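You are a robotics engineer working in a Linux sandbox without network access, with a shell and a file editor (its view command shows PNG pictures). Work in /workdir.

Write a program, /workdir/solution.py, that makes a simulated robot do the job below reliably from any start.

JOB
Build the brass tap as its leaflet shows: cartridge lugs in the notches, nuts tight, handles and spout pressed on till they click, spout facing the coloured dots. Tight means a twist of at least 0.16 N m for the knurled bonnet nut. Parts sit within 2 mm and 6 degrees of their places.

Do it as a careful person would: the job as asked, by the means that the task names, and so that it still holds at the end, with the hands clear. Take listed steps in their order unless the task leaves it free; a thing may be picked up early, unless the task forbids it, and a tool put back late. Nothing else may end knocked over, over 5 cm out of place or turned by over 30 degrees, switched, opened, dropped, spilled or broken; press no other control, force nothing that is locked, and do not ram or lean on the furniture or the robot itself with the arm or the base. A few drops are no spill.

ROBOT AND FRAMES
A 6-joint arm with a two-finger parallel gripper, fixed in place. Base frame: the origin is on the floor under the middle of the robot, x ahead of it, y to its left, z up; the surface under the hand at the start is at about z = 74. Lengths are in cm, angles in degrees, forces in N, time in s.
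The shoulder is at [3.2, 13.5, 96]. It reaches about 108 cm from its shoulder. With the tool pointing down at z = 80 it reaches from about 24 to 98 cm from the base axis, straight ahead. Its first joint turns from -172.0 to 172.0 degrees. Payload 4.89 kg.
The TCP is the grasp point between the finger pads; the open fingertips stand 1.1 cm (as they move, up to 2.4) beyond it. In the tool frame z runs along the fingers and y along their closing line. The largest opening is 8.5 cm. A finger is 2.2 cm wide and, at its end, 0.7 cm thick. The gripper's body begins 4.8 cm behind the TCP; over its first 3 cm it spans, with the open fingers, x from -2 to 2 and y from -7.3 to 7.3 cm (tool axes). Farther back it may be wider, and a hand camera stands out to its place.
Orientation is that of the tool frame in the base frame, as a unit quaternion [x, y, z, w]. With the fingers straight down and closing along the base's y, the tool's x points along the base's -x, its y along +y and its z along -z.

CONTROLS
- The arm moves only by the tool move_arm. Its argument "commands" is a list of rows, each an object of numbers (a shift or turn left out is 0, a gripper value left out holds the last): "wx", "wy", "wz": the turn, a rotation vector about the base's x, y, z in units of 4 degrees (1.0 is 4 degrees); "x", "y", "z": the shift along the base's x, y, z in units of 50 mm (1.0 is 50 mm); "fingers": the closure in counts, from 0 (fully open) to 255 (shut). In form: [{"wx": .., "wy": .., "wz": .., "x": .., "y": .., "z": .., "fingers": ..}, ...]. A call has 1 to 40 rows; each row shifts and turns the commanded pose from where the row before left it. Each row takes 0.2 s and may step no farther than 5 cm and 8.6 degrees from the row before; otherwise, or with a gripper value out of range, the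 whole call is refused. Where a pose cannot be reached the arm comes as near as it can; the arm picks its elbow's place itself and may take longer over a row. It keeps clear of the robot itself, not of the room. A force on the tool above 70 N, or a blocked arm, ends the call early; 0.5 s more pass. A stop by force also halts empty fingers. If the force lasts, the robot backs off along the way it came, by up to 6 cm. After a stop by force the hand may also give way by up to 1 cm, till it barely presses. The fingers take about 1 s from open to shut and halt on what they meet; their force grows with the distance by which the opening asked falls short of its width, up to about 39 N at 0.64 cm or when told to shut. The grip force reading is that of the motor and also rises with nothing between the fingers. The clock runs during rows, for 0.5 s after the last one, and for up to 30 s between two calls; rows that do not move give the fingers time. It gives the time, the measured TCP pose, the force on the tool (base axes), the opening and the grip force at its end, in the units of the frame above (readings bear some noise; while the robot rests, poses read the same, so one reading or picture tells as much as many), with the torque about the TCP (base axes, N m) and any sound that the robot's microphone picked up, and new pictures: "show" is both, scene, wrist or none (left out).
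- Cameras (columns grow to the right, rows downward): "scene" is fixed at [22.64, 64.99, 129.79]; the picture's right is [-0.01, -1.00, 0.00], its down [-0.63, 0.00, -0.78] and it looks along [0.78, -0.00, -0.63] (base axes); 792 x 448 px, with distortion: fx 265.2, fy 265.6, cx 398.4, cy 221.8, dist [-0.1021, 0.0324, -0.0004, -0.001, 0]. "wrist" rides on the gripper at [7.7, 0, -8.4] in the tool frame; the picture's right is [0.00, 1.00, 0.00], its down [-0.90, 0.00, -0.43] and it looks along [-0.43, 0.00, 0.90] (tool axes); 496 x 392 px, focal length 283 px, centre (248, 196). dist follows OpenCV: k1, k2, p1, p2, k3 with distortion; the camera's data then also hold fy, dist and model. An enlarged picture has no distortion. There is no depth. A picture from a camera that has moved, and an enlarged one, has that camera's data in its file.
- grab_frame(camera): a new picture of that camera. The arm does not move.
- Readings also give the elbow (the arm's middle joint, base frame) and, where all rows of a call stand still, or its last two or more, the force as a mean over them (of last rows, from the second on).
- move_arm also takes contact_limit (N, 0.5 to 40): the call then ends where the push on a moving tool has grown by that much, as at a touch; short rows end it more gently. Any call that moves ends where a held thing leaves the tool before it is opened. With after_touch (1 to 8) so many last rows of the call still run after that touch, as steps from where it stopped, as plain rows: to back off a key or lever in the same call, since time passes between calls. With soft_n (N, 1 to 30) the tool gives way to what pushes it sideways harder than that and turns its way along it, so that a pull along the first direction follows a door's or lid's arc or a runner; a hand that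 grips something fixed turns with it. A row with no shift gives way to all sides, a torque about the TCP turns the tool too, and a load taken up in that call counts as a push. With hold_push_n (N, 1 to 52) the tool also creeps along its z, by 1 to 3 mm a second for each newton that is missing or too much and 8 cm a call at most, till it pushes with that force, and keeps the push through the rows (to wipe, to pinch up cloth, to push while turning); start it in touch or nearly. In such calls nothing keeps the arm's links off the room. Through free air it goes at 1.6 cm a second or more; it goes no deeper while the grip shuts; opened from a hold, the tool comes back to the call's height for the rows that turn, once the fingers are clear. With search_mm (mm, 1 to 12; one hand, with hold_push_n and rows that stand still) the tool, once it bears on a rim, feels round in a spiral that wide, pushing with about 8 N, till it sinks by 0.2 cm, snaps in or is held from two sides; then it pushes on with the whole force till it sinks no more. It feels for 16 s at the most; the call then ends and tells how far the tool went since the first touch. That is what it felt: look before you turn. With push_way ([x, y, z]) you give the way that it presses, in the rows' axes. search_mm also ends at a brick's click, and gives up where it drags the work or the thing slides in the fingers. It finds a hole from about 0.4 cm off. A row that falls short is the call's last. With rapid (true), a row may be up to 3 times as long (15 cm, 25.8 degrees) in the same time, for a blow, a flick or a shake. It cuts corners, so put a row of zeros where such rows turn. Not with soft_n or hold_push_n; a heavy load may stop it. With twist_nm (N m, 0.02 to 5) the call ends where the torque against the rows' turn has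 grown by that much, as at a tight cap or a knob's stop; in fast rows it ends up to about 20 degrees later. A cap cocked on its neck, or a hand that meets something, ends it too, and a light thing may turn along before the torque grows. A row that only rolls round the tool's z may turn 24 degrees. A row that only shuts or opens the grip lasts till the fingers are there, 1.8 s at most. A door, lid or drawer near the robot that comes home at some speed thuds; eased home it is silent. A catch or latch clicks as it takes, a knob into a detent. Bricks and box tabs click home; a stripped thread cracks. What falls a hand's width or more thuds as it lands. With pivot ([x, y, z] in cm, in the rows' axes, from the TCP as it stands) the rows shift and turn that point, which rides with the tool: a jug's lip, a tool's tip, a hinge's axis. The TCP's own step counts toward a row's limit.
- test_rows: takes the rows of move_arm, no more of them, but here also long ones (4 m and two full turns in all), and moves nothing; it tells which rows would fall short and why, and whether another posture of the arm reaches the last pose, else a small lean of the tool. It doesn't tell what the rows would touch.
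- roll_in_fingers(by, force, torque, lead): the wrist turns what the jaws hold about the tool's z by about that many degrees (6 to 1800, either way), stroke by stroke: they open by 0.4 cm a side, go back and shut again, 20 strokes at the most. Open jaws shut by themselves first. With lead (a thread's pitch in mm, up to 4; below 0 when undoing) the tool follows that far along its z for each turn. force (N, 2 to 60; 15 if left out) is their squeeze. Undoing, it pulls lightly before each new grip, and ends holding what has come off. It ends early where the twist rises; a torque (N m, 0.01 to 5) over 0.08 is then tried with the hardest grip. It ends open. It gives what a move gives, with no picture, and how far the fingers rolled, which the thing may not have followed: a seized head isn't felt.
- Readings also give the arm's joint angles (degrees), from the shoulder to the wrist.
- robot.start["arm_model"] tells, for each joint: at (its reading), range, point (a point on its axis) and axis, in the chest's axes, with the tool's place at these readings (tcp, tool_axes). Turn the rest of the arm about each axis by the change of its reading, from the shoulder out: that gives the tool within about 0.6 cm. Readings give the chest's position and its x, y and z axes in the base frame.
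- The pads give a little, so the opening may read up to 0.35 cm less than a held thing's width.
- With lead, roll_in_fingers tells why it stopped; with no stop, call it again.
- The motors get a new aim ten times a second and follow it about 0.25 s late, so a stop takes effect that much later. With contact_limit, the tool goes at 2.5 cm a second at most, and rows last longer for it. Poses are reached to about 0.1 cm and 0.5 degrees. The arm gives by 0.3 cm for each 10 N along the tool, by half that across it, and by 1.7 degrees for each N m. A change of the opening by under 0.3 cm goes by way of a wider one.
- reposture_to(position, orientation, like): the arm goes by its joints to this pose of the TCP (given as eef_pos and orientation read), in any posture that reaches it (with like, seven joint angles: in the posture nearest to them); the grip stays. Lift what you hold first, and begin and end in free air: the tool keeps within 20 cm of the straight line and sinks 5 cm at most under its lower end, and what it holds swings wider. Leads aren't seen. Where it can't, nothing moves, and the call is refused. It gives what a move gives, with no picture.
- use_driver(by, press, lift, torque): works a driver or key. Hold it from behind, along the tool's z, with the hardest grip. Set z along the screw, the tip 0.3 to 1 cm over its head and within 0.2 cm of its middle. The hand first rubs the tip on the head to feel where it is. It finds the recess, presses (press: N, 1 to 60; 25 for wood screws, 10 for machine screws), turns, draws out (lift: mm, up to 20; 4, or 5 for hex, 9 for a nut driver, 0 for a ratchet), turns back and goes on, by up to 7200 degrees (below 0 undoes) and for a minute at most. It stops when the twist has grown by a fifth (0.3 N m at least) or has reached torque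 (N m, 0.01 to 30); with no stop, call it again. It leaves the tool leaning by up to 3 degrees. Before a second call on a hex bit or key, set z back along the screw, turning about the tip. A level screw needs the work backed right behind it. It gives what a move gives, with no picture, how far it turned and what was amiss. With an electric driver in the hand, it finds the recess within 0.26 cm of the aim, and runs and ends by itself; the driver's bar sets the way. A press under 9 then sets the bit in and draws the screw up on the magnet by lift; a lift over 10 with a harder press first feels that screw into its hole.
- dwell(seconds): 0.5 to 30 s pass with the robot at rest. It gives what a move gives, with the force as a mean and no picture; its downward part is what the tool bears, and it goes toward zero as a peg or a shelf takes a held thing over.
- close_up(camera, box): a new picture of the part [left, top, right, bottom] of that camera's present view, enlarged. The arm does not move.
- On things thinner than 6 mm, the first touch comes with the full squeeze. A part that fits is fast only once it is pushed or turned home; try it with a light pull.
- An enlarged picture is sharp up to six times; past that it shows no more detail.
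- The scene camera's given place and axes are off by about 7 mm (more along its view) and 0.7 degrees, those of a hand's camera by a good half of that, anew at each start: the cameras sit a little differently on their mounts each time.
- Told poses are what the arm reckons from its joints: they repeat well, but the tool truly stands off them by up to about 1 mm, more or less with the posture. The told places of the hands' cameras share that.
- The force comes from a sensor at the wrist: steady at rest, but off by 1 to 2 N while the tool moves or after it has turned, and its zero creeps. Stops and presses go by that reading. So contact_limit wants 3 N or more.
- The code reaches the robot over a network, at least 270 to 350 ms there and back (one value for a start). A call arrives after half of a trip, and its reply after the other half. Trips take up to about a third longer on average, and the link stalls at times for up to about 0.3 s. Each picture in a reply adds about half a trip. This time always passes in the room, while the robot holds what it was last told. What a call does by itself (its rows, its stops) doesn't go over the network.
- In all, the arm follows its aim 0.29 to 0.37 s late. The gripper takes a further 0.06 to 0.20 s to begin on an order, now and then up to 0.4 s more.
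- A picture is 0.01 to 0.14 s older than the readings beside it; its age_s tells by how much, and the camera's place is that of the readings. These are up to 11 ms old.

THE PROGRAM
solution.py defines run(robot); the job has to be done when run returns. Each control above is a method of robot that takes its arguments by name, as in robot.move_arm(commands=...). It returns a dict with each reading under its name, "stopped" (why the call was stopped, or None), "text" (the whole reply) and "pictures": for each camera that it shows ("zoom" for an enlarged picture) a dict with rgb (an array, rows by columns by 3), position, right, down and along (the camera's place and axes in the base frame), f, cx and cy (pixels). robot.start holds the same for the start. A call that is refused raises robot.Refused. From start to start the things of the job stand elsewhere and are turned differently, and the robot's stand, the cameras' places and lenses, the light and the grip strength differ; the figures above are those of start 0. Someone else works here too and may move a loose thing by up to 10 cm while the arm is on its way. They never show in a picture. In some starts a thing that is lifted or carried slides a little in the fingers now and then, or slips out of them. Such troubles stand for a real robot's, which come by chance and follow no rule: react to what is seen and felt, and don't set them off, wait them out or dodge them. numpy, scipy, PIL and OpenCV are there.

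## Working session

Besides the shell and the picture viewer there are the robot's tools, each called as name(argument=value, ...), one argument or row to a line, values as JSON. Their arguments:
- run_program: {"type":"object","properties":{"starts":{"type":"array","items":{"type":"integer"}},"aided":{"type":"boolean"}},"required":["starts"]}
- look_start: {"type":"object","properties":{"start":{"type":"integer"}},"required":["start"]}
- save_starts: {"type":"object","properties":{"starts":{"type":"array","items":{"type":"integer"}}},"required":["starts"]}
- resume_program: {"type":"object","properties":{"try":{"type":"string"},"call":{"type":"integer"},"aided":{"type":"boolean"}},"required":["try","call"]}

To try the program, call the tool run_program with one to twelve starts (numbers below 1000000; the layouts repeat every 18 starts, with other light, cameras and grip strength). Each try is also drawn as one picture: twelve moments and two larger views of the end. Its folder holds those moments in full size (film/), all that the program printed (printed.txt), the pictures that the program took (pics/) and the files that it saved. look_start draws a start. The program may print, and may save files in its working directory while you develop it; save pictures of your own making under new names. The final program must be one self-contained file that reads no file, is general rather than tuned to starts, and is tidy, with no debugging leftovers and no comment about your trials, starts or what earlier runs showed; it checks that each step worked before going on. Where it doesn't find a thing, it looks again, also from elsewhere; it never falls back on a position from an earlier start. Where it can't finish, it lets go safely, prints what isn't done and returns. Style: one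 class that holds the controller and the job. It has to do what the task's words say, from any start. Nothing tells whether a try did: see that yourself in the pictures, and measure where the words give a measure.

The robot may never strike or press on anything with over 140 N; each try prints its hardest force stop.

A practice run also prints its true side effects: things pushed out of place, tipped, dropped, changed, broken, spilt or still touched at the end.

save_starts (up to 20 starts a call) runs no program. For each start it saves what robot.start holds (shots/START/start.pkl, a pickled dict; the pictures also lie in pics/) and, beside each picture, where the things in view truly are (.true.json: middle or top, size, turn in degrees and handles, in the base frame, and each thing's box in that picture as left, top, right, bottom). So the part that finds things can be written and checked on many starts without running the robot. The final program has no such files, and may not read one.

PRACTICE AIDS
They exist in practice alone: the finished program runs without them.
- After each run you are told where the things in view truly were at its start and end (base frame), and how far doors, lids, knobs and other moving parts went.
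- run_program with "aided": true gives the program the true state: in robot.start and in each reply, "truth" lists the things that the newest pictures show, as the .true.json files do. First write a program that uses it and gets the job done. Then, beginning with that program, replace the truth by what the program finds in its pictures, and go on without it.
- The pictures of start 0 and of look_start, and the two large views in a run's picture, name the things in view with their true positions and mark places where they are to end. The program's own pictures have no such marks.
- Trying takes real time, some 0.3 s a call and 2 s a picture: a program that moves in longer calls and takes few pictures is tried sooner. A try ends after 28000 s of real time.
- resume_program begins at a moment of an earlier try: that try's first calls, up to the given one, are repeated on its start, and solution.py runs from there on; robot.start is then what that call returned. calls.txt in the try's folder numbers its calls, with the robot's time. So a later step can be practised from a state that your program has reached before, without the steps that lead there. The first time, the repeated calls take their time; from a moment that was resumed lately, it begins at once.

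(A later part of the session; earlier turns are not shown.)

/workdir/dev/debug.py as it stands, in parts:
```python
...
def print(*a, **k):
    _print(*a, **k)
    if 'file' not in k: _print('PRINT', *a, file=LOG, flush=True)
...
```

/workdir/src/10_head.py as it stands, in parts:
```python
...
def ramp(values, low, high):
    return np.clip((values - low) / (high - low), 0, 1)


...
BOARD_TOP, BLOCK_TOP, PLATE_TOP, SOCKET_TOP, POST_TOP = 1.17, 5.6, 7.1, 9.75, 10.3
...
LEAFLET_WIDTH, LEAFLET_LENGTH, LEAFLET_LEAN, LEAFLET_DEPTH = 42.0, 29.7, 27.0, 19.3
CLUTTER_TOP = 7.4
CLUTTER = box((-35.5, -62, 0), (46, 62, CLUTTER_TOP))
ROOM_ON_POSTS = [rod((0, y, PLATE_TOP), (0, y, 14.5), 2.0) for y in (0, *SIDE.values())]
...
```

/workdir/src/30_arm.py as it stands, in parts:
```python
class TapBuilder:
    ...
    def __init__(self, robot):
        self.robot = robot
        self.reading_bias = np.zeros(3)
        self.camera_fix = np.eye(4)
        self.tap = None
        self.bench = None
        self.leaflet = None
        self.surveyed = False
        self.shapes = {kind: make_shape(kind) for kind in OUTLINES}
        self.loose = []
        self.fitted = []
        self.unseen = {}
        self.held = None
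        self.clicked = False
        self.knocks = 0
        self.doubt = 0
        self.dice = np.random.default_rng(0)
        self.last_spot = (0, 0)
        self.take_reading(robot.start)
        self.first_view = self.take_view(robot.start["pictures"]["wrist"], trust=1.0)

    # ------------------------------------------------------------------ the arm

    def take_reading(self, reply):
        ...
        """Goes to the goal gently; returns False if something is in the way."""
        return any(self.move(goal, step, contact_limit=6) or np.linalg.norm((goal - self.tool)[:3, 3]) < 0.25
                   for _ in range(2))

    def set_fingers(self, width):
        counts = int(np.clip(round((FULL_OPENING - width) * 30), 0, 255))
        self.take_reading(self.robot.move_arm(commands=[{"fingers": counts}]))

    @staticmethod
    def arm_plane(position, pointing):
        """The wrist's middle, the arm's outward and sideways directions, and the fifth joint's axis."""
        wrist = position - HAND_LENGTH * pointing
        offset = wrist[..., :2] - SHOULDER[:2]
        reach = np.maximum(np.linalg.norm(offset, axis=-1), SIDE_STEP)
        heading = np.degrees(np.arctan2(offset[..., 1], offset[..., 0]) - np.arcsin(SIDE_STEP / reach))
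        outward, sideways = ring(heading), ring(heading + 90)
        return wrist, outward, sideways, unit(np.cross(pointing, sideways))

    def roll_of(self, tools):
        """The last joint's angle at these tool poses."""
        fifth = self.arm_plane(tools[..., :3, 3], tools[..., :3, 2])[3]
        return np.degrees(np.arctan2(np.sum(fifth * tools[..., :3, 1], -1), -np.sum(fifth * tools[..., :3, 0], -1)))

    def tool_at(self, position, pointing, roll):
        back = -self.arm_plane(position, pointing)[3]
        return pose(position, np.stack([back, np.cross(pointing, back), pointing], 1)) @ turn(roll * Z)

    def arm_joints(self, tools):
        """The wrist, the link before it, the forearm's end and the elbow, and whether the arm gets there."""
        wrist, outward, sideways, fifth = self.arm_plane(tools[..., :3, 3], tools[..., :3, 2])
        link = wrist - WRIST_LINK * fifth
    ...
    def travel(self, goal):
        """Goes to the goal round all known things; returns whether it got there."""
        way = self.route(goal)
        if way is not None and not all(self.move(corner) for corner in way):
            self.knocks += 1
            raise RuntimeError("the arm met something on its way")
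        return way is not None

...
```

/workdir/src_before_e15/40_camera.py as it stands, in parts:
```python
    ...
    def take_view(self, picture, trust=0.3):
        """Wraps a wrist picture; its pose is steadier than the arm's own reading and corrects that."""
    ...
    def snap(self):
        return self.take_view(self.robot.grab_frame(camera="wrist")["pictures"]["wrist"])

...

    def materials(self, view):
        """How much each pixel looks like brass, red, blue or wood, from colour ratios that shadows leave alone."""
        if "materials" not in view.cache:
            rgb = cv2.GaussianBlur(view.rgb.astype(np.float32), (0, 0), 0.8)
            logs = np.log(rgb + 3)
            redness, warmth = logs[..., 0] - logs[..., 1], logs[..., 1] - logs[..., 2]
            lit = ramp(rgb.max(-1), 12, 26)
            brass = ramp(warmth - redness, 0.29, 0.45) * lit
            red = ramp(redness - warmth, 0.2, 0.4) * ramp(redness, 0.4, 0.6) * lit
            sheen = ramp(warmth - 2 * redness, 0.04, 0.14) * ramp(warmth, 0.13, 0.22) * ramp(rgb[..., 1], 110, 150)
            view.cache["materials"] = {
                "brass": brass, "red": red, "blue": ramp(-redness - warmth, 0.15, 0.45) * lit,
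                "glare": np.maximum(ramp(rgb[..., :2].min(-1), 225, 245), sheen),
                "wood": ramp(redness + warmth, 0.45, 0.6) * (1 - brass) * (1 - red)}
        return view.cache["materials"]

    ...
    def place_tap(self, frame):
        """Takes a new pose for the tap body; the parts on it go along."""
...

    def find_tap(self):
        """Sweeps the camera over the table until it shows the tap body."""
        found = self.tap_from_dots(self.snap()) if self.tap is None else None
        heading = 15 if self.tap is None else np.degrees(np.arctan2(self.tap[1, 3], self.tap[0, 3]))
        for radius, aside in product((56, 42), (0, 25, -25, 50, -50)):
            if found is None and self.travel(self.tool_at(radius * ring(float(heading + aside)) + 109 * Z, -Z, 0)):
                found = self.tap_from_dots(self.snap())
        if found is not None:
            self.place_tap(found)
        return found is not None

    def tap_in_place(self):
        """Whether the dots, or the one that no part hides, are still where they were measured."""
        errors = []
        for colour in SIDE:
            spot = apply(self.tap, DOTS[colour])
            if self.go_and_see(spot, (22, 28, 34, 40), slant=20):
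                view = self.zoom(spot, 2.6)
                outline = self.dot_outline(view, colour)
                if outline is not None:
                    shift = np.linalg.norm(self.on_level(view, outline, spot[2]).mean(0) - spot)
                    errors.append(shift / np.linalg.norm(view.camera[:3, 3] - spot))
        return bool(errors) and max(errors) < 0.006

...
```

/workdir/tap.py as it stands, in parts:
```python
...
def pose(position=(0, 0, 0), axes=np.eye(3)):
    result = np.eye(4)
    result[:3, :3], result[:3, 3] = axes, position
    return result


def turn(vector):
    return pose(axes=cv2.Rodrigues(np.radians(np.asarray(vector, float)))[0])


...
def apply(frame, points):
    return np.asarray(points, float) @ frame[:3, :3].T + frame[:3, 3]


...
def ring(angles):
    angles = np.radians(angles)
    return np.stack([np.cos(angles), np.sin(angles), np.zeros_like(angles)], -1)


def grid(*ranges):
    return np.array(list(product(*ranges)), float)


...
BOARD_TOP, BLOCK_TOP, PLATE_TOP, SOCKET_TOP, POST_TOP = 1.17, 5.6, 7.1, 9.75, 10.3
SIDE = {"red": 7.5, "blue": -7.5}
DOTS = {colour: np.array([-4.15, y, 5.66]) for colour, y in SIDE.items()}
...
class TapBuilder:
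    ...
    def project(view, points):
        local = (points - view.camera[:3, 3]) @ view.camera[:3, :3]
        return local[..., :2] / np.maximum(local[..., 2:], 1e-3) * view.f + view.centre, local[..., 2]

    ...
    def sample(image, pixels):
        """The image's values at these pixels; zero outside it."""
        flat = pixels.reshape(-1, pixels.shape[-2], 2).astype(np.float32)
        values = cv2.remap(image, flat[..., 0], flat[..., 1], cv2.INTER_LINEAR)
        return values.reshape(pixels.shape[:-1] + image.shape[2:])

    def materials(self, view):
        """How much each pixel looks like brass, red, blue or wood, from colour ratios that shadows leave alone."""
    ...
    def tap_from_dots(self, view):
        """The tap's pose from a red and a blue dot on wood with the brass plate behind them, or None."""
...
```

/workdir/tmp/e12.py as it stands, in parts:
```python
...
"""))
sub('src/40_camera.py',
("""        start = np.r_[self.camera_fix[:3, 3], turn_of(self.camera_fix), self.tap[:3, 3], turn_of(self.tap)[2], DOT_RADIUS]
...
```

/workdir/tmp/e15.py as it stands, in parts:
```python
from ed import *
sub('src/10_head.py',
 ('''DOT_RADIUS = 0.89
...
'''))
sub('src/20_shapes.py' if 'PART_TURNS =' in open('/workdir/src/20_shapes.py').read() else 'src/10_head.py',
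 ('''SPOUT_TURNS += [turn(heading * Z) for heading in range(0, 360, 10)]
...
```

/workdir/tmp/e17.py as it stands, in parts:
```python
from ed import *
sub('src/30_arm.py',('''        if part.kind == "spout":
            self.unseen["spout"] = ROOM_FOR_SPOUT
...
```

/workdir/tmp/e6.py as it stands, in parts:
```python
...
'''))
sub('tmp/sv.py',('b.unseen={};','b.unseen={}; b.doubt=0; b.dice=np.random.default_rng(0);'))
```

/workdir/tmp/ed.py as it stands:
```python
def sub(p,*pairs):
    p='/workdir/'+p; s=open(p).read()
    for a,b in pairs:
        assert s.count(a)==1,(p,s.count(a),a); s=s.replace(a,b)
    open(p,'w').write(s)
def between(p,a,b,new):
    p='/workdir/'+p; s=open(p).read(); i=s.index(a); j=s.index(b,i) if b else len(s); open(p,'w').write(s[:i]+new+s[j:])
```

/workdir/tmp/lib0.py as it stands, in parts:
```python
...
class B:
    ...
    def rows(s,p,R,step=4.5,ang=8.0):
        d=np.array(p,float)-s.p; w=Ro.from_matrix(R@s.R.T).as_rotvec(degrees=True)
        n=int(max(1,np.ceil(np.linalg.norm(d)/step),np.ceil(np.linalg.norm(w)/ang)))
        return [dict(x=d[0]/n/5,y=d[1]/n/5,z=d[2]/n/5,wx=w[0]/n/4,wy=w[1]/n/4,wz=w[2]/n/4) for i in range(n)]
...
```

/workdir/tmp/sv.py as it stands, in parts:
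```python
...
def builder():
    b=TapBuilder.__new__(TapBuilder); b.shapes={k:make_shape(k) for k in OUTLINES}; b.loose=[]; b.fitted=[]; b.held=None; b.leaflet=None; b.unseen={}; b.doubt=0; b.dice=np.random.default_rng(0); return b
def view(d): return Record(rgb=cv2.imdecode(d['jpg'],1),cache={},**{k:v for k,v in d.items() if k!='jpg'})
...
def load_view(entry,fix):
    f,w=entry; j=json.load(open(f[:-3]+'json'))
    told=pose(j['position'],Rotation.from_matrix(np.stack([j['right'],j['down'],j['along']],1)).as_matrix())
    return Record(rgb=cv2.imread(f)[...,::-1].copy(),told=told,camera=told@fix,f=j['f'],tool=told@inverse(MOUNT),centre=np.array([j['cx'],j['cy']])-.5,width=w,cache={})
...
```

View /workdir/tmp/m.png

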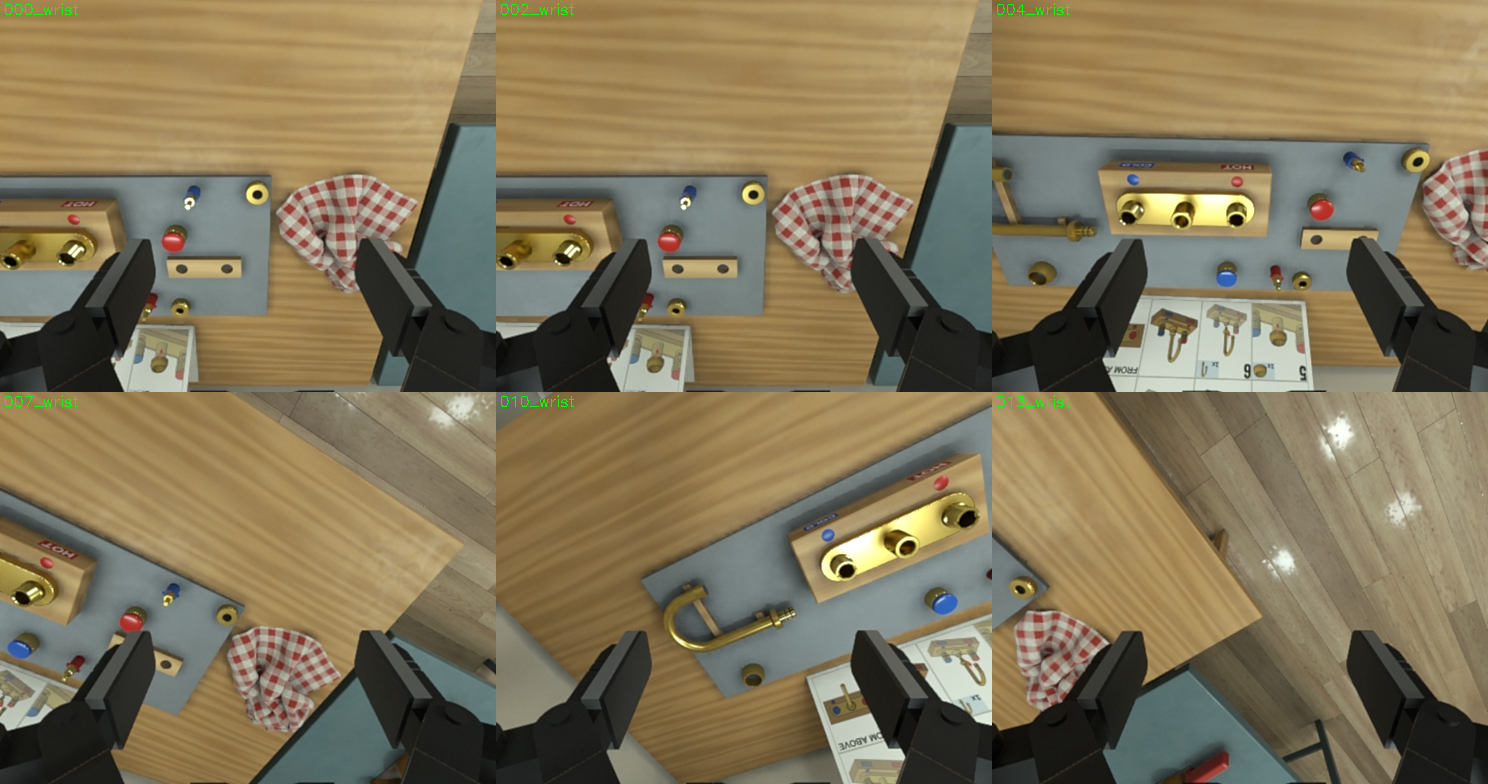

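```bash
cd /workdir && export OMP_NUM_THREADS=1 OPENBLAS_NUM_THREADS=1 && cat > tmp/c26.py <<'E'
import sys,json,glob,os; sys.path.insert(0,'/workdir/tmp')
from sv import *
LAY={0:(56.9,30.7,-45),1:(61.9,16.5,-90),2:(66.9,11.5,-90),3:(56.9,11.5,-90),4:(61.9,16.5,-90),5:(61.9,11.5,-90),6:(61.9,11.5,-90),7:(56.9,16.5,-90),8:(61.9,21.5,-90),9:(66.9,6.5,-90),10:(71.9,21.5,-90),11:(71.9,21.5,-90),12:(61.9,6.5,-90),13:(56.9,11.5,-90),14:(61.9,11.5,-90),15:(61.9,16.5,-90),16:(56.9,6.5,-90),17:(42.7,44.8,-45)}
def tap_of(s): x,y,w=LAY[s%18]; return pose((x,y,74))@turn((w+90)*Z)
def wrists(d): return sorted(glob.glob(d+'/pics/*_wrist.png'),key=lambda f:int(os.path.basename(f).split('_')[0]))
def runs():
    out={}
    for d in sorted(glob.glob('/workdir/runs/0[123]*_start*')):
        if len(wrists(d))>6: out[int(d.split('start')[1])]=d
    return out
if __name__=='__main__':
  b=builder()
  for s,d in sorted(runs().items()):
    T=tap_of(s); S={'board':[],'block':[],'plate':[],'table':[]}
    P={'board':grid((-7.5,12,15,19),range(-34,35,2),(1.2,)),'block':grid((-4.2,4.2),range(-5,6),(5.6,)),'plate':grid((-1.8,1.8),(-4,-3,3,4),(7.1,)),'table':grid(range(-30,-12,2),range(-30,30,3),(0,))}
    for f in wrists(d)[:9]:
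        v=load_view((f,8.5),np.eye(4)); rgb=cv2.GaussianBlur(v.rgb.astype(np.float32),(0,0),.8)
        for k in S:
            px=b.project(v,apply(T,P[k]))[0]; ok=(px[:,0]>3)&(px[:,0]<492)&(px[:,1]>3)&(px[:,1]<235)
            if ok.any(): S[k].append(b.sample(rgb,px[ok]))
    row=[]
    for k in S:
        c=np.vstack(S[k]); L=np.log(c+3); r,w=np.median(L[:,0]-L[:,1]),np.median(L[:,1]-L[:,2]); row.append('%s r%5.2f w%5.2f w-r%5.2f g%3d'%(k[:3],r,w,w-r,np.median(c[:,1])))
    print('%3d'%s,' | '.join(row))
E
python3 tmp/c26.py
```

```text
  0 boa r-0.02 w 0.03 w-r 0.04 g131 | blo r 0.20 w 0.38 w-r 0.18 g141 | pla r-0.02 w 0.11 w-r 0.13 g232 | tab r 0.24 w 0.46 w-r 0.22 g128
  1 boa r 0.02 w 0.03 w-r 0.01 g121 | blo r 0.27 w 0.42 w-r 0.15 g112 | pla r 0.22 w 0.67 w-r 0.45 g126 | tab r 0.29 w 0.46 w-r 0.17 g119
  2 boa r 0.01 w 0.04 w-r 0.04 g143 | blo r 0.23 w 0.42 w-r 0.19 g154 | pla r 0.01 w 0.44 w-r 0.42 g244 | tab r 0.26 w 0.47 w-r 0.21 g148
  3 boa r 0.06 w 0.07 w-r 0.01 g111 | blo r 0.33 w 0.47 w-r 0.13 g105 | pla r 0.28 w 0.78 w-r 0.50 g 99 | tab r 0.35 w 0.51 w-r 0.16 g 98
  4 boa r-0.00 w 0.00 w-r 0.01 g123 | blo r 0.23 w 0.37 w-r 0.14 g127 | pla r 0.18 w 0.66 w-r 0.47 g146 | tab r 0.26 w 0.41 w-r 0.15 g123
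  5 boa r 0.03 w 0.05 w-r 0.02 g134 | blo r 0.26 w 0.41 w-r 0.15 g140 | pla r 0.20 w 0.69 w-r 0.50 g197 | tab r 0.30 w 0.49 w-r 0.19 g131
  6 boa r-0.00 w 0.05 w-r 0.05 g127 | blo r 0.24 w 0.43 w-r 0.19 g139 | pla r 0.19 w 0.67 w-r 0.48 g131 | tab r 0.27 w 0.48 w-r 0.21 g127
  7 boa r-0.02 w 0.02 w-r 0.04 g120 | blo r 0.24 w 0.43 w-r 0.19 g122 | pla r 0.20 w 0.71 w-r 0.51 g115 | tab r 0.24 w 0.44 w-r 0.19 g128
  8 boa r 0.03 w 0.03 w-r-0.00 g138 | blo r 0.26 w 0.41 w-r 0.15 g137 | pla r 0.21 w 0.65 w-r 0.44 g172 | tab r 0.28 w 0.44 w-r 0.17 g146
  9 boa r 0.05 w 0.05 w-r 0.01 g124 | blo r 0.29 w 0.43 w-r 0.14 g126 | pla r 0.24 w 0.74 w-r 0.50 g135 | tab r 0.31 w 0.48 w-r 0.17 g129
 10 boa r 0.01 w 0.06 w-r 0.05 g133 | blo r 0.26 w 0.45 w-r 0.19 g134 | pla r 0.21 w 0.72 w-r 0.51 g124 | tab r 0.27 w 0.45 w-r 0.18 g129
 11 boa r 0.04 w 0.09 w-r 0.05 g112 | blo r 0.28 w 0.48 w-r 0.20 g118 | pla r 0.24 w 0.74 w-r 0.51 g130 | tab r 0.31 w 0.51 w-r 0.20 g111
 12 boa r 0.01 w 0.08 w-r 0.06 g106 | blo r 0.26 w 0.44 w-r 0.18 g109 | pla r 0.20 w 0.76 w-r 0.55 g148 | tab r 0.30 w 0.52 w-r 0.22 g104
 13 boa r-0.02 w 0.05 w-r 0.06 g114 | blo r 0.23 w 0.40 w-r 0.17 g114 | pla r 0.13 w 0.65 w-r 0.52 g195 | tab r 0.27 w 0.48 w-r 0.21 g105
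 14 boa r 0.01 w 0.01 w-r 0.00 g140 | blo r 0.22 w 0.35 w-r 0.13 g148 | pla r 0.00 w 0.04 w-r 0.04 g249 | tab r 0.27 w 0.45 w-r 0.18 g135
 15 boa r 0.07 w 0.06 w-r-0.01 g117 | blo r 0.31 w 0.44 w-r 0.13 g125 | pla r 0.25 w 0.74 w-r 0.48 g127 | tab r 0.34 w 0.51 w-r 0.16 g112
 16 boa r-0.00 w 0.03 w-r 0.03 g128 | blo r 0.20 w 0.37 w-r 0.17 g141 | pla r 0.13 w 0.62 w-r 0.49 g190 | tab r 0.26 w 0.47 w-r 0.21 g121
 17 boa r 0.01 w 0.05 w-r 0.04 g154 | blo r 0.24 w 0.42 w-r 0.18 g166 | pla r 0.18 w 0.71 w-r 0.53 g180 | tab r 0.27 w 0.51 w-r 0.24 g151
 18 boa r 0.02 w 0.04 w-r 0.02 g148 | blo r 0.25 w 0.43 w-r 0.18 g148 | pla r 0.20 w 0.73 w-r 0.53 g155 | tab r 0.28 w 0.47 w-r 0.20 g151
 19 boa r-0.01 w 0.02 w-r 0.02 g135 | blo r 0.23 w 0.39 w-r 0.16 g138 | pla r 0.17 w 0.69 w-r 0.52 g150 | tab r 0.25 w 0.42 w-r 0.17 g131
 20 boa r 0.02 w 0.05 w-r 0.03 g126 | blo r 0.25 w 0.43 w-r 0.18 g125 | pla r 0.22 w 0.74 w-r 0.52 g120 | tab r 0.27 w 0.47 w-r 0.20 g117
 21 boa r 0.00 w 0.06 w-r 0.06 g122 | blo r 0.23 w 0.43 w-r 0.19 g126 | pla r 0.16 w 0.65 w-r 0.49 g160 | tab r 0.27 w 0.50 w-r 0.22 g116
 22 boa r 0.01 w 0.07 w-r 0.06 g116 | blo r 0.26 w 0.46 w-r 0.20 g113 | pla r 0.22 w 0.78 w-r 0.56 g106 | tab r 0.28 w 0.50 w-r 0.22 g112
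 23 boa r 0.00 w 0.05 w-r 0.04 g144 | blo r 0.24 w 0.43 w-r 0.19 g147 | pla r 0.19 w 0.74 w-r 0.55 g136 | tab r 0.26 w 0.48 w-r 0.23 g136
 24 boa r 0.03 w 0.04 w-r 0.01 g154 | blo r 0.26 w 0.40 w-r 0.14 g158 | pla r 0.01 w 0.19 w-r 0.17 g243 | tab r 0.29 w 0.48 w-r 0.19 g146
 25 boa r-0.01 w 0.05 w-r 0.05 g136 | blo r 0.22 w 0.41 w-r 0.19 g141 | pla r-0.01 w 0.34 w-r 0.35 g228 | tab r 0.26 w 0.50 w-r 0.24 g133
 26 boa r 0.04 w 0.07 w-r 0.02 g119 | blo r 0.31 w 0.49 w-r 0.18 g114 | pla r 0.26 w 0.78 w-r 0.51 g 88 | tab r 0.31 w 0.49 w-r 0.18 g115
 27 boa r 0.04 w 0.09 w-r 0.06 g120 | blo r 0.29 w 0.48 w-r 0.19 g114 | pla r 0.25 w 0.80 w-r 0.55 g112 | tab r 0.31 w 0.53 w-r 0.23 g114
 28 boa r 0.05 w 0.02 w-r-0.03 g127 | blo r 0.28 w 0.41 w-r 0.12 g123 | pla r 0.25 w 0.72 w-r 0.47 g120 | tab r 0.31 w 0.43 w-r 0.12 g115
 29 boa r 0.04 w 0.09 w-r 0.05 g135 | blo r 0.26 w 0.48 w-r 0.21 g126 | pla r 0.25 w 0.81 w-r 0.56 g109 | tab r 0.29 w 0.50 w-r 0.21 g132
 30 boa r 0.02 w 0.02 w-r-0.01 g115 | blo r 0.26 w 0.40 w-r 0.13 g115 | pla r 0.21 w 0.69 w-r 0.48 g159 | tab r 0.29 w 0.46 w-r 0.17 g117
 31 boa r 0.04 w 0.03 w-r-0.01 g143 | blo r 0.26 w 0.40 w-r 0.13 g142 | pla r 0.20 w 0.66 w-r 0.46 g144 | tab r 0.30 w 0.47 w-r 0.17 g128
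 32 boa r 0.01 w 0.04 w-r 0.03 g138 | blo r 0.24 w 0.42 w-r 0.18 g142 | pla r 0.20 w 0.74 w-r 0.54 g141 | tab r 0.29 w 0.50 w-r 0.22 g128
 33 boa r 0.00 w 0.01 w-r 0.01 g136 | blo r 0.22 w 0.37 w-r 0.14 g147 | pla r 0.17 w 0.65 w-r 0.48 g161 | tab r 0.26 w 0.43 w-r 0.17 g145
 34 boa r 0.06 w 0.04 w-r-0.02 g128 | blo r 0.29 w 0.41 w-r 0.12 g126 | pla r 0.25 w 0.69 w-r 0.44 g172 | tab r 0.34 w 0.49 w-r 0.15 g122
 35 boa r-0.00 w 0.02 w-r 0.03 g125 | blo r 0.23 w 0.39 w-r 0.15 g129 | pla r 0.02 w 0.40 w-r 0.38 g247 | tab r 0.28 w 0.48 w-r 0.20 g112
108 boa r 0.01 w 0.05 w-r 0.05 g114 | blo r 0.23 w 0.44 w-r 0.20 g112 | pla r 0.21 w 0.75 w-r 0.54 g123 | tab r 0.28 w 0.51 w-r 0.23 g108
109 boa r-0.01 w 0.04 w-r 0.05 g113 | blo r 0.23 w 0.42 w-r 0.19 g118 | pla r 0.06 w 0.52 w-r 0.45 g219 | tab r 0.26 w 0.47 w-r 0.21 g114Traceback (most recent call last):
  File "/workdir/tmp/c26.py", line 23, in <module>
    c=np.vstack(S[k]); L=np.log(c+3); r,w=np.median(L[:,0]-L[:,1]),np.median(L[:,1]-L[:,2]); row.append('%s r%5.2f w%5.2f w-r%5.2f g%3d'%(k[:3],r,w,w-r,np.median(c[:,1])))
    return _nx.concatenate(arrs, 0, dtype=dtype, casting=casting)
           ~~~~~~~~~~~~~~~^^^^^^^^^^^^^^^^^^^^^^^^^^^^^^^^^^^^^^^
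ValueError: need at least one array to concatenate
```

```bash
cd /workdir && export OMP_NUM_THREADS=1 OPENBLAS_NUM_THREADS=1 && sed -i "s/c=np.vstack(S\[k\]);/c=np.vstack(S[k] or [np.zeros((1,3))]);/; s/for s,d in sorted(runs().items()):/for s,d in [x for x in sorted(runs().items()) if x[0]>109]:/" tmp/c26.py && python3 tmp/c26.py; cat > tmp/c27.py <<'E'
from c26 import *
b=builder(); d=runs()[135]; T=tap_of(135)
for f in wrists(d)[2:5:2]:
    v=load_view((f,8.5),np.eye(4)); m=b.materials(v)
    probes = [(DOTS[c] + 0.5 * ring(np.arange(0, 360, 45.0)), c) for c in SIDE]
    probes += [(DOTS[c] + 1.5 * ring(np.array([60.0, 90, 120, 240, 270, 300])), "wood") for c in SIDE]
    probes += [(grid((-4.2,), range(-5, 6), (BLOCK_TOP,)), "wood"),(grid((-1.8, 1.8), range(-8, 9), (PLATE_TOP,)), "brass")]
    print([(n,round(float(b.sample(m[n],b.project(v,apply(T,p))[0]).mean()),2)) for p,n in probes], b.tap_from_dots(v))
E
cd tmp; python3 c27.py
```

```text
110 boa r-0.01 w 0.03 w-r 0.03 g129 | blo r 0.20 w 0.35 w-r 0.15 g151 | pla r 0.18 w 0.68 w-r 0.50 g185 | tab r 0.00 w 0.00 w-r 0.00 g  0
111 boa r 0.02 w 0.06 w-r 0.04 g129 | blo r 0.26 w 0.44 w-r 0.18 g126 | pla r 0.21 w 0.74 w-r 0.53 g143 | tab r 0.29 w 0.50 w-r 0.21 g127
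112 boa r-0.04 w 0.06 w-r 0.10 g120 | blo r 0.21 w 0.45 w-r 0.24 g129 | pla r 0.14 w 0.66 w-r 0.52 g179 | tab r 0.23 w 0.49 w-r 0.26 g117
113 boa r 0.02 w 0.03 w-r 0.01 g114 | blo r 0.28 w 0.43 w-r 0.15 g104 | pla r 0.24 w 0.74 w-r 0.49 g103 | tab r 0.30 w 0.46 w-r 0.16 g106
114 boa r-0.01 w 0.04 w-r 0.05 g136 | blo r 0.23 w 0.44 w-r 0.21 g134 | pla r 0.20 w 0.74 w-r 0.54 g140 | tab r 0.26 w 0.48 w-r 0.23 g131
115 boa r 0.03 w 0.04 w-r 0.01 g115 | blo r 0.28 w 0.42 w-r 0.15 g114 | pla r 0.23 w 0.72 w-r 0.50 g145 | tab r 0.30 w 0.48 w-r 0.18 g114
116 boa r 0.07 w 0.08 w-r 0.01 g134 | blo r 0.31 w 0.47 w-r 0.16 g135 | pla r 0.24 w 0.71 w-r 0.47 g139 | tab r 0.31 w 0.47 w-r 0.15 g130
117 boa r 0.00 w 0.04 w-r 0.04 g124 | blo r 0.22 w 0.37 w-r 0.16 g137 | pla r 0.07 w 0.43 w-r 0.36 g188 | tab r 0.28 w 0.49 w-r 0.21 g118
118 boa r-0.01 w 0.02 w-r 0.03 g122 | blo r 0.24 w 0.41 w-r 0.17 g120 | pla r 0.21 w 0.73 w-r 0.51 g112 | tab r 0.26 w 0.44 w-r 0.18 g125
119 boa r 0.04 w 0.09 w-r 0.05 g116 | blo r 0.29 w 0.48 w-r 0.19 g109 | pla r 0.23 w 0.74 w-r 0.52 g136 | tab r 0.30 w 0.50 w-r 0.20 g119
120 boa r 0.01 w 0.03 w-r 0.02 g125 | blo r 0.25 w 0.40 w-r 0.15 g132 | pla r 0.18 w 0.67 w-r 0.49 g168 | tab r 0.28 w 0.46 w-r 0.18 g123
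121 boa r-0.01 w 0.04 w-r 0.05 g142 | blo r 0.20 w 0.38 w-r 0.18 g152 | pla r 0.09 w 0.60 w-r 0.51 g232 | tab r 0.25 w 0.46 w-r 0.21 g144
122 boa r 0.04 w 0.04 w-r 0.00 g111 | blo r 0.29 w 0.42 w-r 0.13 g116 | pla r 0.24 w 0.72 w-r 0.48 g122 | tab r 0.32 w 0.48 w-r 0.16 g112
123 boa r-0.03 w 0.04 w-r 0.07 g143 | blo r 0.20 w 0.40 w-r 0.20 g151 | pla r 0.13 w 0.69 w-r 0.55 g183 | tab r 0.22 w 0.46 w-r 0.24 g138
124 boa r 0.03 w 0.07 w-r 0.04 g128 | blo r 0.26 w 0.45 w-r 0.18 g126 | pla r 0.18 w 0.69 w-r 0.51 g187 | tab r 0.29 w 0.50 w-r 0.21 g120
125 boa r 0.06 w 0.11 w-r 0.05 g115 | blo r 0.30 w 0.48 w-r 0.19 g120 | pla r 0.23 w 0.74 w-r 0.52 g189 | tab r 0.35 w 0.57 w-r 0.22 g104
126 boa r 0.04 w 0.06 w-r 0.02 g133 | blo r 0.26 w 0.42 w-r 0.16 g148 | pla r 0.17 w 0.51 w-r 0.34 g211 | tab r 0.31 w 0.50 w-r 0.20 g131
127 boa r 0.01 w 0.06 w-r 0.05 g118 | blo r 0.24 w 0.42 w-r 0.18 g119 | pla r 0.20 w 0.72 w-r 0.51 g120 | tab r 0.28 w 0.46 w-r 0.18 g111
128 boa r 0.02 w 0.04 w-r 0.02 g135 | blo r 0.24 w 0.42 w-r 0.17 g142 | pla r 0.21 w 0.71 w-r 0.50 g145 | tab r 0.28 w 0.46 w-r 0.18 g132
129 boa r-0.01 w 0.03 w-r 0.04 g121 | blo r 0.23 w 0.40 w-r 0.16 g126 | pla r 0.18 w 0.65 w-r 0.48 g143 | tab r 0.26 w 0.43 w-r 0.17 g113
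130 boa r 0.04 w 0.10 w-r 0.06 g116 | blo r 0.31 w 0.51 w-r 0.20 g107 | pla r 0.27 w 0.82 w-r 0.55 g101 | tab r 0.31 w 0.53 w-r 0.22 g112
131 boa r 0.03 w 0.08 w-r 0.05 g112 | blo r 0.29 w 0.46 w-r 0.17 g114 | pla r 0.21 w 0.73 w-r 0.52 g164 | tab r 0.31 w 0.50 w-r 0.19 g111
132 boa r-0.02 w 0.04 w-r 0.07 g168 | blo r 0.20 w 0.40 w-r 0.20 g172 | pla r 0.07 w 0.63 w-r 0.56 g235 | tab r 0.24 w 0.48 w-r 0.24 g165
133 boa r-0.01 w 0.05 w-r 0.06 g129 | blo r 0.23 w 0.43 w-r 0.20 g130 | pla r 0.19 w 0.70 w-r 0.52 g143 | tab r 0.27 w 0.48 w-r 0.22 g113
134 boa r 0.06 w 0.09 w-r 0.04 g108 | blo r 0.31 w 0.49 w-r 0.19 g108 | pla r 0.26 w 0.75 w-r 0.49 g116 | tab r 0.31 w 0.49 w-r 0.18 g106
135 boa r-0.09 w 0.01 w-r 0.10 g119 | blo r 0.15 w 0.36 w-r 0.21 g146 | pla r 0.02 w 0.57 w-r 0.55 g249 | tab r 0.18 w 0.43 w-r 0.25 g137
136 boa r 0.02 w 0.06 w-r 0.03 g113 | blo r 0.28 w 0.45 w-r 0.17 g105 | pla r 0.24 w 0.76 w-r 0.52 g116 | tab r 0.28 w 0.46 w-r 0.18 g116
137 boa r 0.04 w 0.09 w-r 0.05 g135 | blo r 0.26 w 0.47 w-r 0.20 g140 | pla r 0.24 w 0.77 w-r 0.53 g131 | tab r 0.29 w 0.50 w-r 0.21 g138
138 boa r 0.03 w 0.07 w-r 0.04 g119 | blo r 0.27 w 0.44 w-r 0.17 g125 | pla r 0.03 w 0.39 w-r 0.36 g240 | tab r 0.31 w 0.51 w-r 0.20 g112
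139 boa r-0.01 w 0.04 w-r 0.04 g133 | blo r 0.22 w 0.39 w-r 0.17 g141 | pla r 0.18 w 0.69 w-r 0.52 g179 | tab r 0.26 w 0.47 w-r 0.20 g125
140 boa r 0.05 w 0.06 w-r 0.02 g110 | blo r 0.29 w 0.45 w-r 0.16 g119 | pla r 0.26 w 0.74 w-r 0.49 g111 | tab r 0.32 w 0.50 w-r 0.18 g116
141 boa r-0.01 w 0.04 w-r 0.05 g105 | blo r 0.25 w 0.43 w-r 0.18 g103 | pla r 0.20 w 0.74 w-r 0.54 g 98 | tab r 0.26 w 0.46 w-r 0.20 g104
142 boa r 0.03 w 0.01 w-r-0.02 g120 | blo r 0.27 w 0.38 w-r 0.11 g123 | pla r 0.09 w 0.49 w-r 0.40 g225 | tab r 0.31 w 0.45 w-r 0.14 g112
143 boa r-0.02 w 0.02 w-r 0.03 g129 | blo r 0.24 w 0.40 w-r 0.16 g119 | pla r 0.19 w 0.71 w-r 0.51 g119 | tab r 0.26 w 0.47 w-r 0.21 g126
[('red', 0.43), ('blue', 0.61), ('wood', 0.05), ('wood', 0.22), ('wood', 0.0), ('brass', 0.8)] None
[('red', 0.5), ('blue', 0.54), ('wood', 0.43), ('wood', 0.0), ('wood', 0.06), ('brass', 0.83)] None
```

```bash
cd /workdir/tmp && export OMP_NUM_THREADS=1 OPENBLAS_NUM_THREADS=1 && cat > c28.py <<'E'
from c26 import *
b=builder(); W=np.array([.28,.48]); rows=[]
def hues(rgb):
    L=np.log(cv2.GaussianBlur(rgb.astype(np.float32),(0,0),.8)+3); return L[...,:2]-L[...,1:]
def cast(rgb):
    h=hues(rgb).reshape(-1,2); w=W
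    for reach in (.2,.15,.1,.1):
        near=h[np.abs(h-w).max(1)<reach]
        w=np.median(near,0) if len(near)>2000 else w
    return w-W,len(near)/len(h)
for s,d in sorted(runs().items()):
    T=tap_of(s); S=[]; K=[]
    for f in wrists(d)[:9]:
        v=load_view((f,8.5),np.eye(4)); h=hues(v.rgb)
        for A,P in ((S,grid((-7.5,12,15,19),range(-34,35,2),(1.2,))),(K,grid((-4.2,4.2),range(-5,6),(5.6,)))):
            px=b.project(v,apply(T,P))[0]; ok=(px[:,0]>3)&(px[:,0]<492)&(px[:,1]>3)&(px[:,1]<235)
            if ok.any(): A.append(b.sample(h,px[ok]))
    c,share=cast(cv2.imread(wrists(d)[0])[...,::-1]); rows.append([s,*c,*np.median(np.vstack(S),0),*np.median(np.vstack(K),0),share])
R=np.array(rows); np.set_printoptions(precision=3,suppress=True)
print('cast mean',R[:,1:3].mean(0),'sd',R[:,1:3].std(0),'least share',R[:,7].min())
for n,k in (('board',3),('block',5)):
    raw=R[:,k:k+2]; res=raw-R[:,1:3]; print(n,'raw',raw.mean(0),raw.std(0),np.abs(raw-raw.mean(0)).max(0),'balanced',res.mean(0),res.std(0),np.abs(res-res.mean(0)).max(0))
print(R[R[:,0]==135])
E
python3 c28.py
```

```text
cast mean [0.009 0.013] sd [0.032 0.034] least share 0.20846877057274524
board raw [0.015 0.048] [0.028 0.025] [0.105 0.064] balanced [0.006 0.035] [0.014 0.022] [0.043 0.097]
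block raw [0.253 0.424] [0.034 0.035] [0.107 0.09 ] balanced [0.243 0.411] [0.021 0.03 ] [0.049 0.078]
[[135.     -0.099  -0.048  -0.09    0.009   0.146   0.359   0.528]]
```

```bash
cd /workdir/tmp && export OMP_NUM_THREADS=1 OPENBLAS_NUM_THREADS=1 && cat > e19.py <<'E'
from ed import *
sub('src/10_head.py',('''CLUTTER_TOP = 7.4
''','''WOOD_HUE, BOARD_HUE = np.array([0.29, 0.49]), np.array([0.015, 0.05])
CLUTTER_TOP = 7.4
'''))
sub('src/30_arm.py' if 'self.first_view = ' in open('/workdir/src/30_arm.py').read() else 'src/20_shapes.py',
('''        self.first_view = self.take_view(robot.start["pictures"]["wrist"], trust=1.0)
''','''        self.first_view = self.take_view(robot.start["pictures"]["wrist"], trust=1.0)
        self.cast = np.zeros(2)
        self.balance(self.first_view.rgb, WOOD_HUE)
'''))
sub('src/40_camera.py',('''    def materials(self, view):
''','''    @staticmethod
    def hues(rgb):
        """Redness and warmth: the logs of red to green and of green to blue."""
        return -np.diff(np.log(rgb + 3.0), axis=-1)

    def balance(self, rgb, hue):
        """Measures the camera's colour cast on pixels of which many show a surface of this hue."""
        offsets = self.hues(rgb[rgb.min(-1) > 40]) - hue
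        for reach in (0.2, 0.15, 0.1, 0.1):
            near = offsets[np.abs(offsets - self.cast).max(1) < reach]
            if len(near) > 100:
                self.cast = np.median(near, 0)

    def materials(self, view):
'''),('''            logs = np.log(rgb + 3)
            redness, warmth = logs[..., 0] - logs[..., 1], logs[..., 1] - logs[..., 2]
''','''            redness, warmth = np.moveaxis((self.hues(rgb) - self.cast).astype(np.float32), -1, 0)
'''),('ramp(redness + warmth, 0.45, 0.6)','ramp(redness + warmth, 0.35, 0.5)'))
between('src/40_camera.py','    def find_tap(','    def tap_in_place(','''    def spot_tap(self):
        """Whether a picture from here shows the tap body; if so, takes its pose, and the colour cast from the board."""
        view = self.snap()
        found = self.tap_from_dots(view)
        if found is not None:
            self.place_tap(found)
            board = apply(self.bench, grid(np.arange(-8, 20, 0.5), np.arange(-36, 36, 0.5), (BOARD_TOP,)))
            self.balance(self.sample(view.rgb, self.project(view, board)[0]), BOARD_HUE)
        return found is not None

    def find_tap(self):
        """Sweeps the camera over the table until it shows the tap body."""
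        heading = 15 if self.tap is None else np.degrees(np.arctan2(self.tap[1, 3], self.tap[0, 3]))
        tools = [self.tool_at(radius * ring(float(heading + aside)) + 109 * Z, -Z, 0)
                 for radius, aside in product((56, 42), (0, 25, -25, 50, -50))]
        return self.tap is None and self.spot_tap() or any(self.travel(tool) and self.spot_tap() for tool in tools)

''')
sub('tmp/sv.py',("b.doubt=0;","b.doubt=0; b.cast=np.zeros(2);"))
E
python3 e19.py && cd .. && ./build.sh && awk 'length>120' src/*.py; cd tmp; cat > c29.py <<'E'
from c26 import *
half=int(sys.argv[1]); out=[]
for s,d in sorted(runs().items())[half::2]:
    T=tap_of(s); fs=wrists(d)[:5]; row=[]
    for dr,dw in ((0,0),(-.1,-.08),(-.1,.08),(.1,-.08),(.1,.08)):
        b=builder(); b.tap=b.bench=None; g=np.exp([dr,0,-dw]); vs=[load_view((f,8.5),np.eye(4)) for f in fs]
        for v in vs: v.rgb=np.clip(v.rgb*g,0,255).astype(np.uint8)
        b.balance(vs[0].rgb,WOOD_HUE); c0=b.cast.copy(); res='MISS'
        for i,v in enumerate(vs[1:]):
            b.snap=lambda: v
            if b.spot_tap():
                e=np.linalg.norm((b.tap-T)[:3,3]); res='ok' if e<1.5 else 'WRONG%.1f'%e; break
        row.append((res,i,(b.cast-(dr,dw)).round(2).tolist()))
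    C=np.array([r[2] for r in row]); out.append([s,*C[0]])
    if any(r[0]!='ok' for r in row) or np.ptp(C,axis=0).max()>.03 or len({r[1] for r in row})>1 or s in(135,125): print(s,row)
out=np.array(out); print(len(out),out[:,1:].mean(0).round(3),out[:,1:].std(0).round(3),np.abs(out[:,1:]).max(0))
E
(python3 c29.py 0 > o0.txt 2>&1 & python3 c29.py 1 > o1.txt 2>&1; wait); cat o0.txt o1.txt
```

```text
4 [('ok', 2, [-0.02, -0.05]), ('ok', 2, [-0.02, -0.04]), ('ok', 2, [-0.02, -0.04]), ('ok', 1, [-0.02, -0.04]), ('ok', 1, [-0.02, -0.05])]
24 [('ok', 2, [0.02, -0.01]), ('ok', 2, [0.02, -0.0]), ('ok', 2, [0.02, -0.01]), ('ok', 0, [0.01, -0.0]), ('ok', 0, [0.01, -0.01])]
110 [('MISS', 3, [-0.05, -0.07]), ('MISS', 3, [-0.05, -0.06]), ('MISS', 3, [-0.05, -0.07]), ('MISS', 3, [-0.05, -0.06]), ('MISS', 3, [-0.05, -0.07])]
36 [ 0.004 -0.006] [0.027 0.025] [0.06 0.07]
3 [('ok', 1, [0.05, 0.02]), ('ok', 1, [0.05, 0.03]), ('ok', 1, [0.05, 0.02]), ('ok', 0, [0.04, 0.03]), ('ok', 0, [0.04, 0.02])]
5 [('ok', 3, [0.02, -0.0]), ('ok', 3, [0.01, 0.0]), ('ok', 3, [0.01, -0.0]), ('ok', 1, [0.01, 0.0]), ('ok', 1, [0.01, -0.0])]
21 [('ok', 2, [-0.02, 0.01]), ('ok', 2, [-0.02, 0.01]), ('ok', 2, [-0.02, 0.01]), ('ok', 0, [-0.02, 0.02]), ('ok', 0, [-0.02, 0.01])]
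33 [('MISS', 3, [0.01, -0.01]), ('MISS', 3, [0.0, -0.0]), ('MISS', 3, [0.0, -0.01]), ('ok', 0, [-0.02, -0.04]), ('ok', 0, [-0.02, -0.04])]
121 [('MISS', 3, [-0.01, 0.02]), ('MISS', 3, [-0.01, 0.03]), ('MISS', 3, [-0.01, 0.02]), ('MISS', 3, [-0.01, 0.03]), ('MISS', 3, [-0.01, 0.02])]
125 [('MISS', 3, [0.07, 0.09]), ('MISS', 3, [0.07, 0.11]), ('MISS', 3, [0.06, 0.08]), ('ok', 2, [0.04, 0.07]), ('MISS', 3, [-0.13, -0.23])]
135 [('ok', 1, [-0.11, -0.04]), ('ok', 1, [-0.11, -0.04]), ('ok', 1, [-0.11, -0.04]), ('ok', 1, [-0.12, -0.04]), ('ok', 1, [-0.12, -0.04])]
141 [('ok', 1, [-0.02, -0.01]), ('ok', 3, [-0.03, -0.01]), ('ok', 3, [-0.03, -0.01]), ('ok', 1, [-0.03, -0.01]), ('ok', 1, [-0.03, -0.01])]
36 [-0.002  0.001] [0.032 0.026] [0.11 0.09]
```

```bash
cd /workdir/tmp && export OMP_NUM_THREADS=1 OPENBLAS_NUM_THREADS=1 && cat > c30.py <<'E'
from c26 import *
ims=[]; n=miss=0; A=[]
for s,d in sorted(runs().items()):
    T=tap_of(s); b=builder(); fs=wrists(d); b.balance(cv2.imread(fs[0])[...,::-1],WOOD_HUE); first=None
    for i,f in enumerate(fs[1:14]):
        v=load_view((f,8.5),np.eye(4))
        if abs(v.tool[2,3]-109)>3.5 and i: break
        px=b.project(v,apply(T,list(DOTS.values())))[0]
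        if not ((px[:,0]>12)&(px[:,0]<484)&(px[:,1]>12)&(px[:,1]<235)).all(): continue
        F=b.tap_from_dots(v); n+=1; m=b.materials(v)
        if F is None:
            # best true pose within the camera's error
            probes = [(DOTS[c] + 0.5 * ring(np.arange(0, 360, 45.0)), c) for c in SIDE]
            probes += [(DOTS[c] + 1.5 * ring(np.array([60.0, 90, 120, 240, 270, 300])), "wood") for c in SIDE]
            probes += [(grid((-4.2,), range(-5, 6), (BLOCK_TOP,)), "wood"),(grid((-1.8, 1.8), range(-8, 9), (PLATE_TOP,)), "brass"),(grid((-1.8, 1.8), range(-8, 9), (PLATE_TOP,)), "glare")]
            sc=max(([round(float(b.sample(m[k],b.project(v,apply(pose(sh)@T,p))[0]).mean()),2) for p,k in probes] for sh in grid(*[np.arange(-.6,.7,.2)]*2,(0,))),key=lambda r:r[0]+r[1]+r[2]+r[3])
            miss+=1; print(s,i,sc); c=px.mean(0).astype(int); im=cv2.copyMakeBorder(v.rgb[...,::-1],200,200,200,200,0)[c[1]+150:c[1]+290,c[0]+100:c[0]+300]; ims.append(cv2.resize(im,None,fx=1.2,fy=1.2))
print(n,miss)
while len(ims)%6: ims.append(ims[0]*0)
cv2.imwrite('m.jpg',np.vstack([np.hstack(ims[i:i+6]) for i in range(0,len(ims),6)]))
E
python3 c30.py
```

```text
0 0 [0.96, 0.94, 1.0, 1.0, 1.0, 0.24, 0.28]
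4 1 [0.86, 0.96, 1.0, 1.0, 1.0, 0.3, 0.85]
5 1 [0.99, 0.96, 1.0, 1.0, 1.0, 0.28, 0.86]
14 0 [0.94, 0.92, 1.0, 1.0, 1.0, 0.26, 0.89]
14 1 [0.95, 0.87, 1.0, 1.0, 1.0, 0.19, 0.84]
16 1 [0.96, 0.99, 0.99, 1.0, 1.0, 0.23, 0.56]
21 0 [0.97, 0.96, 1.0, 1.0, 1.0, 0.25, 0.79]
24 0 [0.99, 0.97, 1.0, 1.0, 1.0, 0.23, 0.84]
25 0 [0.94, 0.97, 1.0, 1.0, 1.0, 0.21, 0.84]
33 0 [0.96, 0.99, 1.0, 0.94, 0.9, 0.26, 0.88]
121 1 [0.95, 0.85, 1.0, 1.0, 1.0, 0.24, 0.91]
125 2 [0.94, 0.99, 1.0, 1.0, 1.0, 0.3, 0.65]
132 1 [0.93, 1.0, 0.97, 1.0, 0.94, 0.16, 0.86]
65 13
```

View /workdir/tmp/m.jpg

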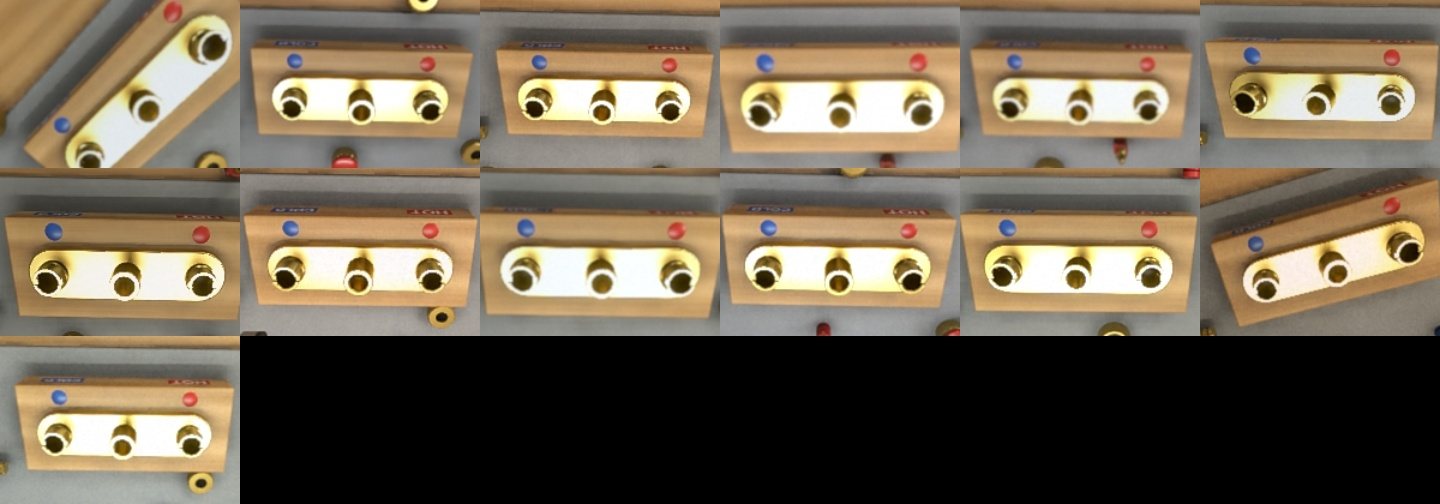

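```bash
cd /workdir/tmp && export OMP_NUM_THREADS=1 OPENBLAS_NUM_THREADS=1 && cat > c31.py <<'E'
from c26 import *
R=[]
for s,d in sorted(runs().items()):
    fs=sorted(glob.glob(d+'/pics/*_wrist.png')+glob.glob(d+'/pics/*_zoom.png'),key=lambda f:int(os.path.basename(f).split('_')[0]))[:45]
    top=[float(np.sort(cv2.GaussianBlur(cv2.imread(f)[...,::-1].astype(np.float32),(0,0),.8)[...,:2].min(-1).ravel())[-20]) for f in fs]
    R.append((s,top[0],max(top[:3]),max(top[:24]),max(top),np.sort(top)[-5]))
R=np.array(R).round(); np.set_printoptions(suppress=True)
print(R[np.argsort(R[:,4])][:14]); print(np.percentile(R[:,4],[0,10,25,50,75,100])); print('largest shortfall after 24 pictures',(R[:,4]-R[:,3]).max(),np.sort(R[:,4]-R[:,3])[-8:])
E
python3 c31.py
```

```text
[[134. 211. 212. 230. 237. 228.]
 [109. 249. 249. 252. 252. 246.]
 [115. 232. 239. 247. 252. 243.]
 [ 16. 222. 236. 253. 253. 240.]
 [108. 203. 227. 253. 253. 241.]
 [123. 244. 248. 254. 254. 248.]
 [  2. 255. 255. 255. 255. 255.]
 [  0. 243. 243. 255. 255. 251.]
 [  8. 243. 255. 255. 255. 255.]
 [  9. 241. 255. 255. 255. 255.]
 [ 10. 218. 255. 255. 255. 255.]
 [  1. 230. 255. 255. 255. 254.]
 [  4. 209. 255. 255. 255. 255.]
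 [  5. 254. 255. 255. 255. 255.]]
[237. 255. 255. 255. 255. 255.]
largest shortfall after 24 pictures 11.0 [ 0.  0.  0.  0.  3.  5.  7. 11.]
```

```bash
cd /workdir/tmp && export OMP_NUM_THREADS=1 OPENBLAS_NUM_THREADS=1 && cat > c31.py <<'E'
from c26 import *
R=[]
for s,d in sorted(runs().items()):
    fs=sorted(glob.glob(d+'/pics/*_wrist.png')+glob.glob(d+'/pics/*_zoom.png'),key=lambda f:int(os.path.basename(f).split('_')[0]))[:110]
    lv=[]
    for f in fs:
        im=cv2.GaussianBlur(cv2.imread(f)[...,::-1].astype(np.float32),(0,0),.8); g=im[...,:2].min(-1); k=np.ones((9,9),np.uint8)
        flat=(cv2.dilate(g,k)-cv2.erode(g,k)<8)&(g>np.percentile(g,99.5)-15)&(g>195)&(im[...,2]>.9*g)
        if flat.sum()>60: lv.append(np.median(g[flat]))
    R.append((s,len(lv),*(np.percentile(lv,[0,50,100]) if lv else (0,0,0))))
R=np.array(R).round(); np.set_printoptions(suppress=True)
print(R[np.argsort(R[:,4])][:24].tolist()); print(np.percentile(R[:,4],[0,10,25,50,75,100]))
E
python3 c31.py
```

```text
[[29.0, 0.0, 0.0, 0.0, 0.0], [20.0, 2.0, 200.0, 202.0, 203.0], [134.0, 14.0, 206.0, 215.0, 235.0], [21.0, 1.0, 244.0, 244.0, 244.0], [16.0, 41.0, 196.0, 227.0, 249.0], [141.0, 11.0, 213.0, 225.0, 250.0], [123.0, 34.0, 205.0, 235.0, 252.0], [23.0, 11.0, 220.0, 245.0, 252.0], [108.0, 27.0, 197.0, 228.0, 253.0], [109.0, 21.0, 197.0, 238.0, 253.0], [31.0, 10.0, 222.0, 231.0, 254.0], [24.0, 15.0, 220.0, 248.0, 254.0], [30.0, 4.0, 203.0, 230.0, 254.0], [6.0, 27.0, 196.0, 254.0, 254.0], [5.0, 42.0, 195.0, 254.0, 254.0], [9.0, 19.0, 200.0, 254.0, 254.0], [33.0, 11.0, 198.0, 254.0, 254.0], [32.0, 8.0, 215.0, 247.0, 254.0], [115.0, 25.0, 201.0, 237.0, 254.0], [122.0, 9.0, 196.0, 251.0, 254.0], [128.0, 28.0, 197.0, 248.0, 254.0], [132.0, 55.0, 239.0, 254.0, 254.0], [125.0, 13.0, 220.0, 234.0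, 254.0], [120.0, 29.0, 196.0, 254.0, 254.0]]
[  0.  252.1 254.  255.  255.  255. ]
```

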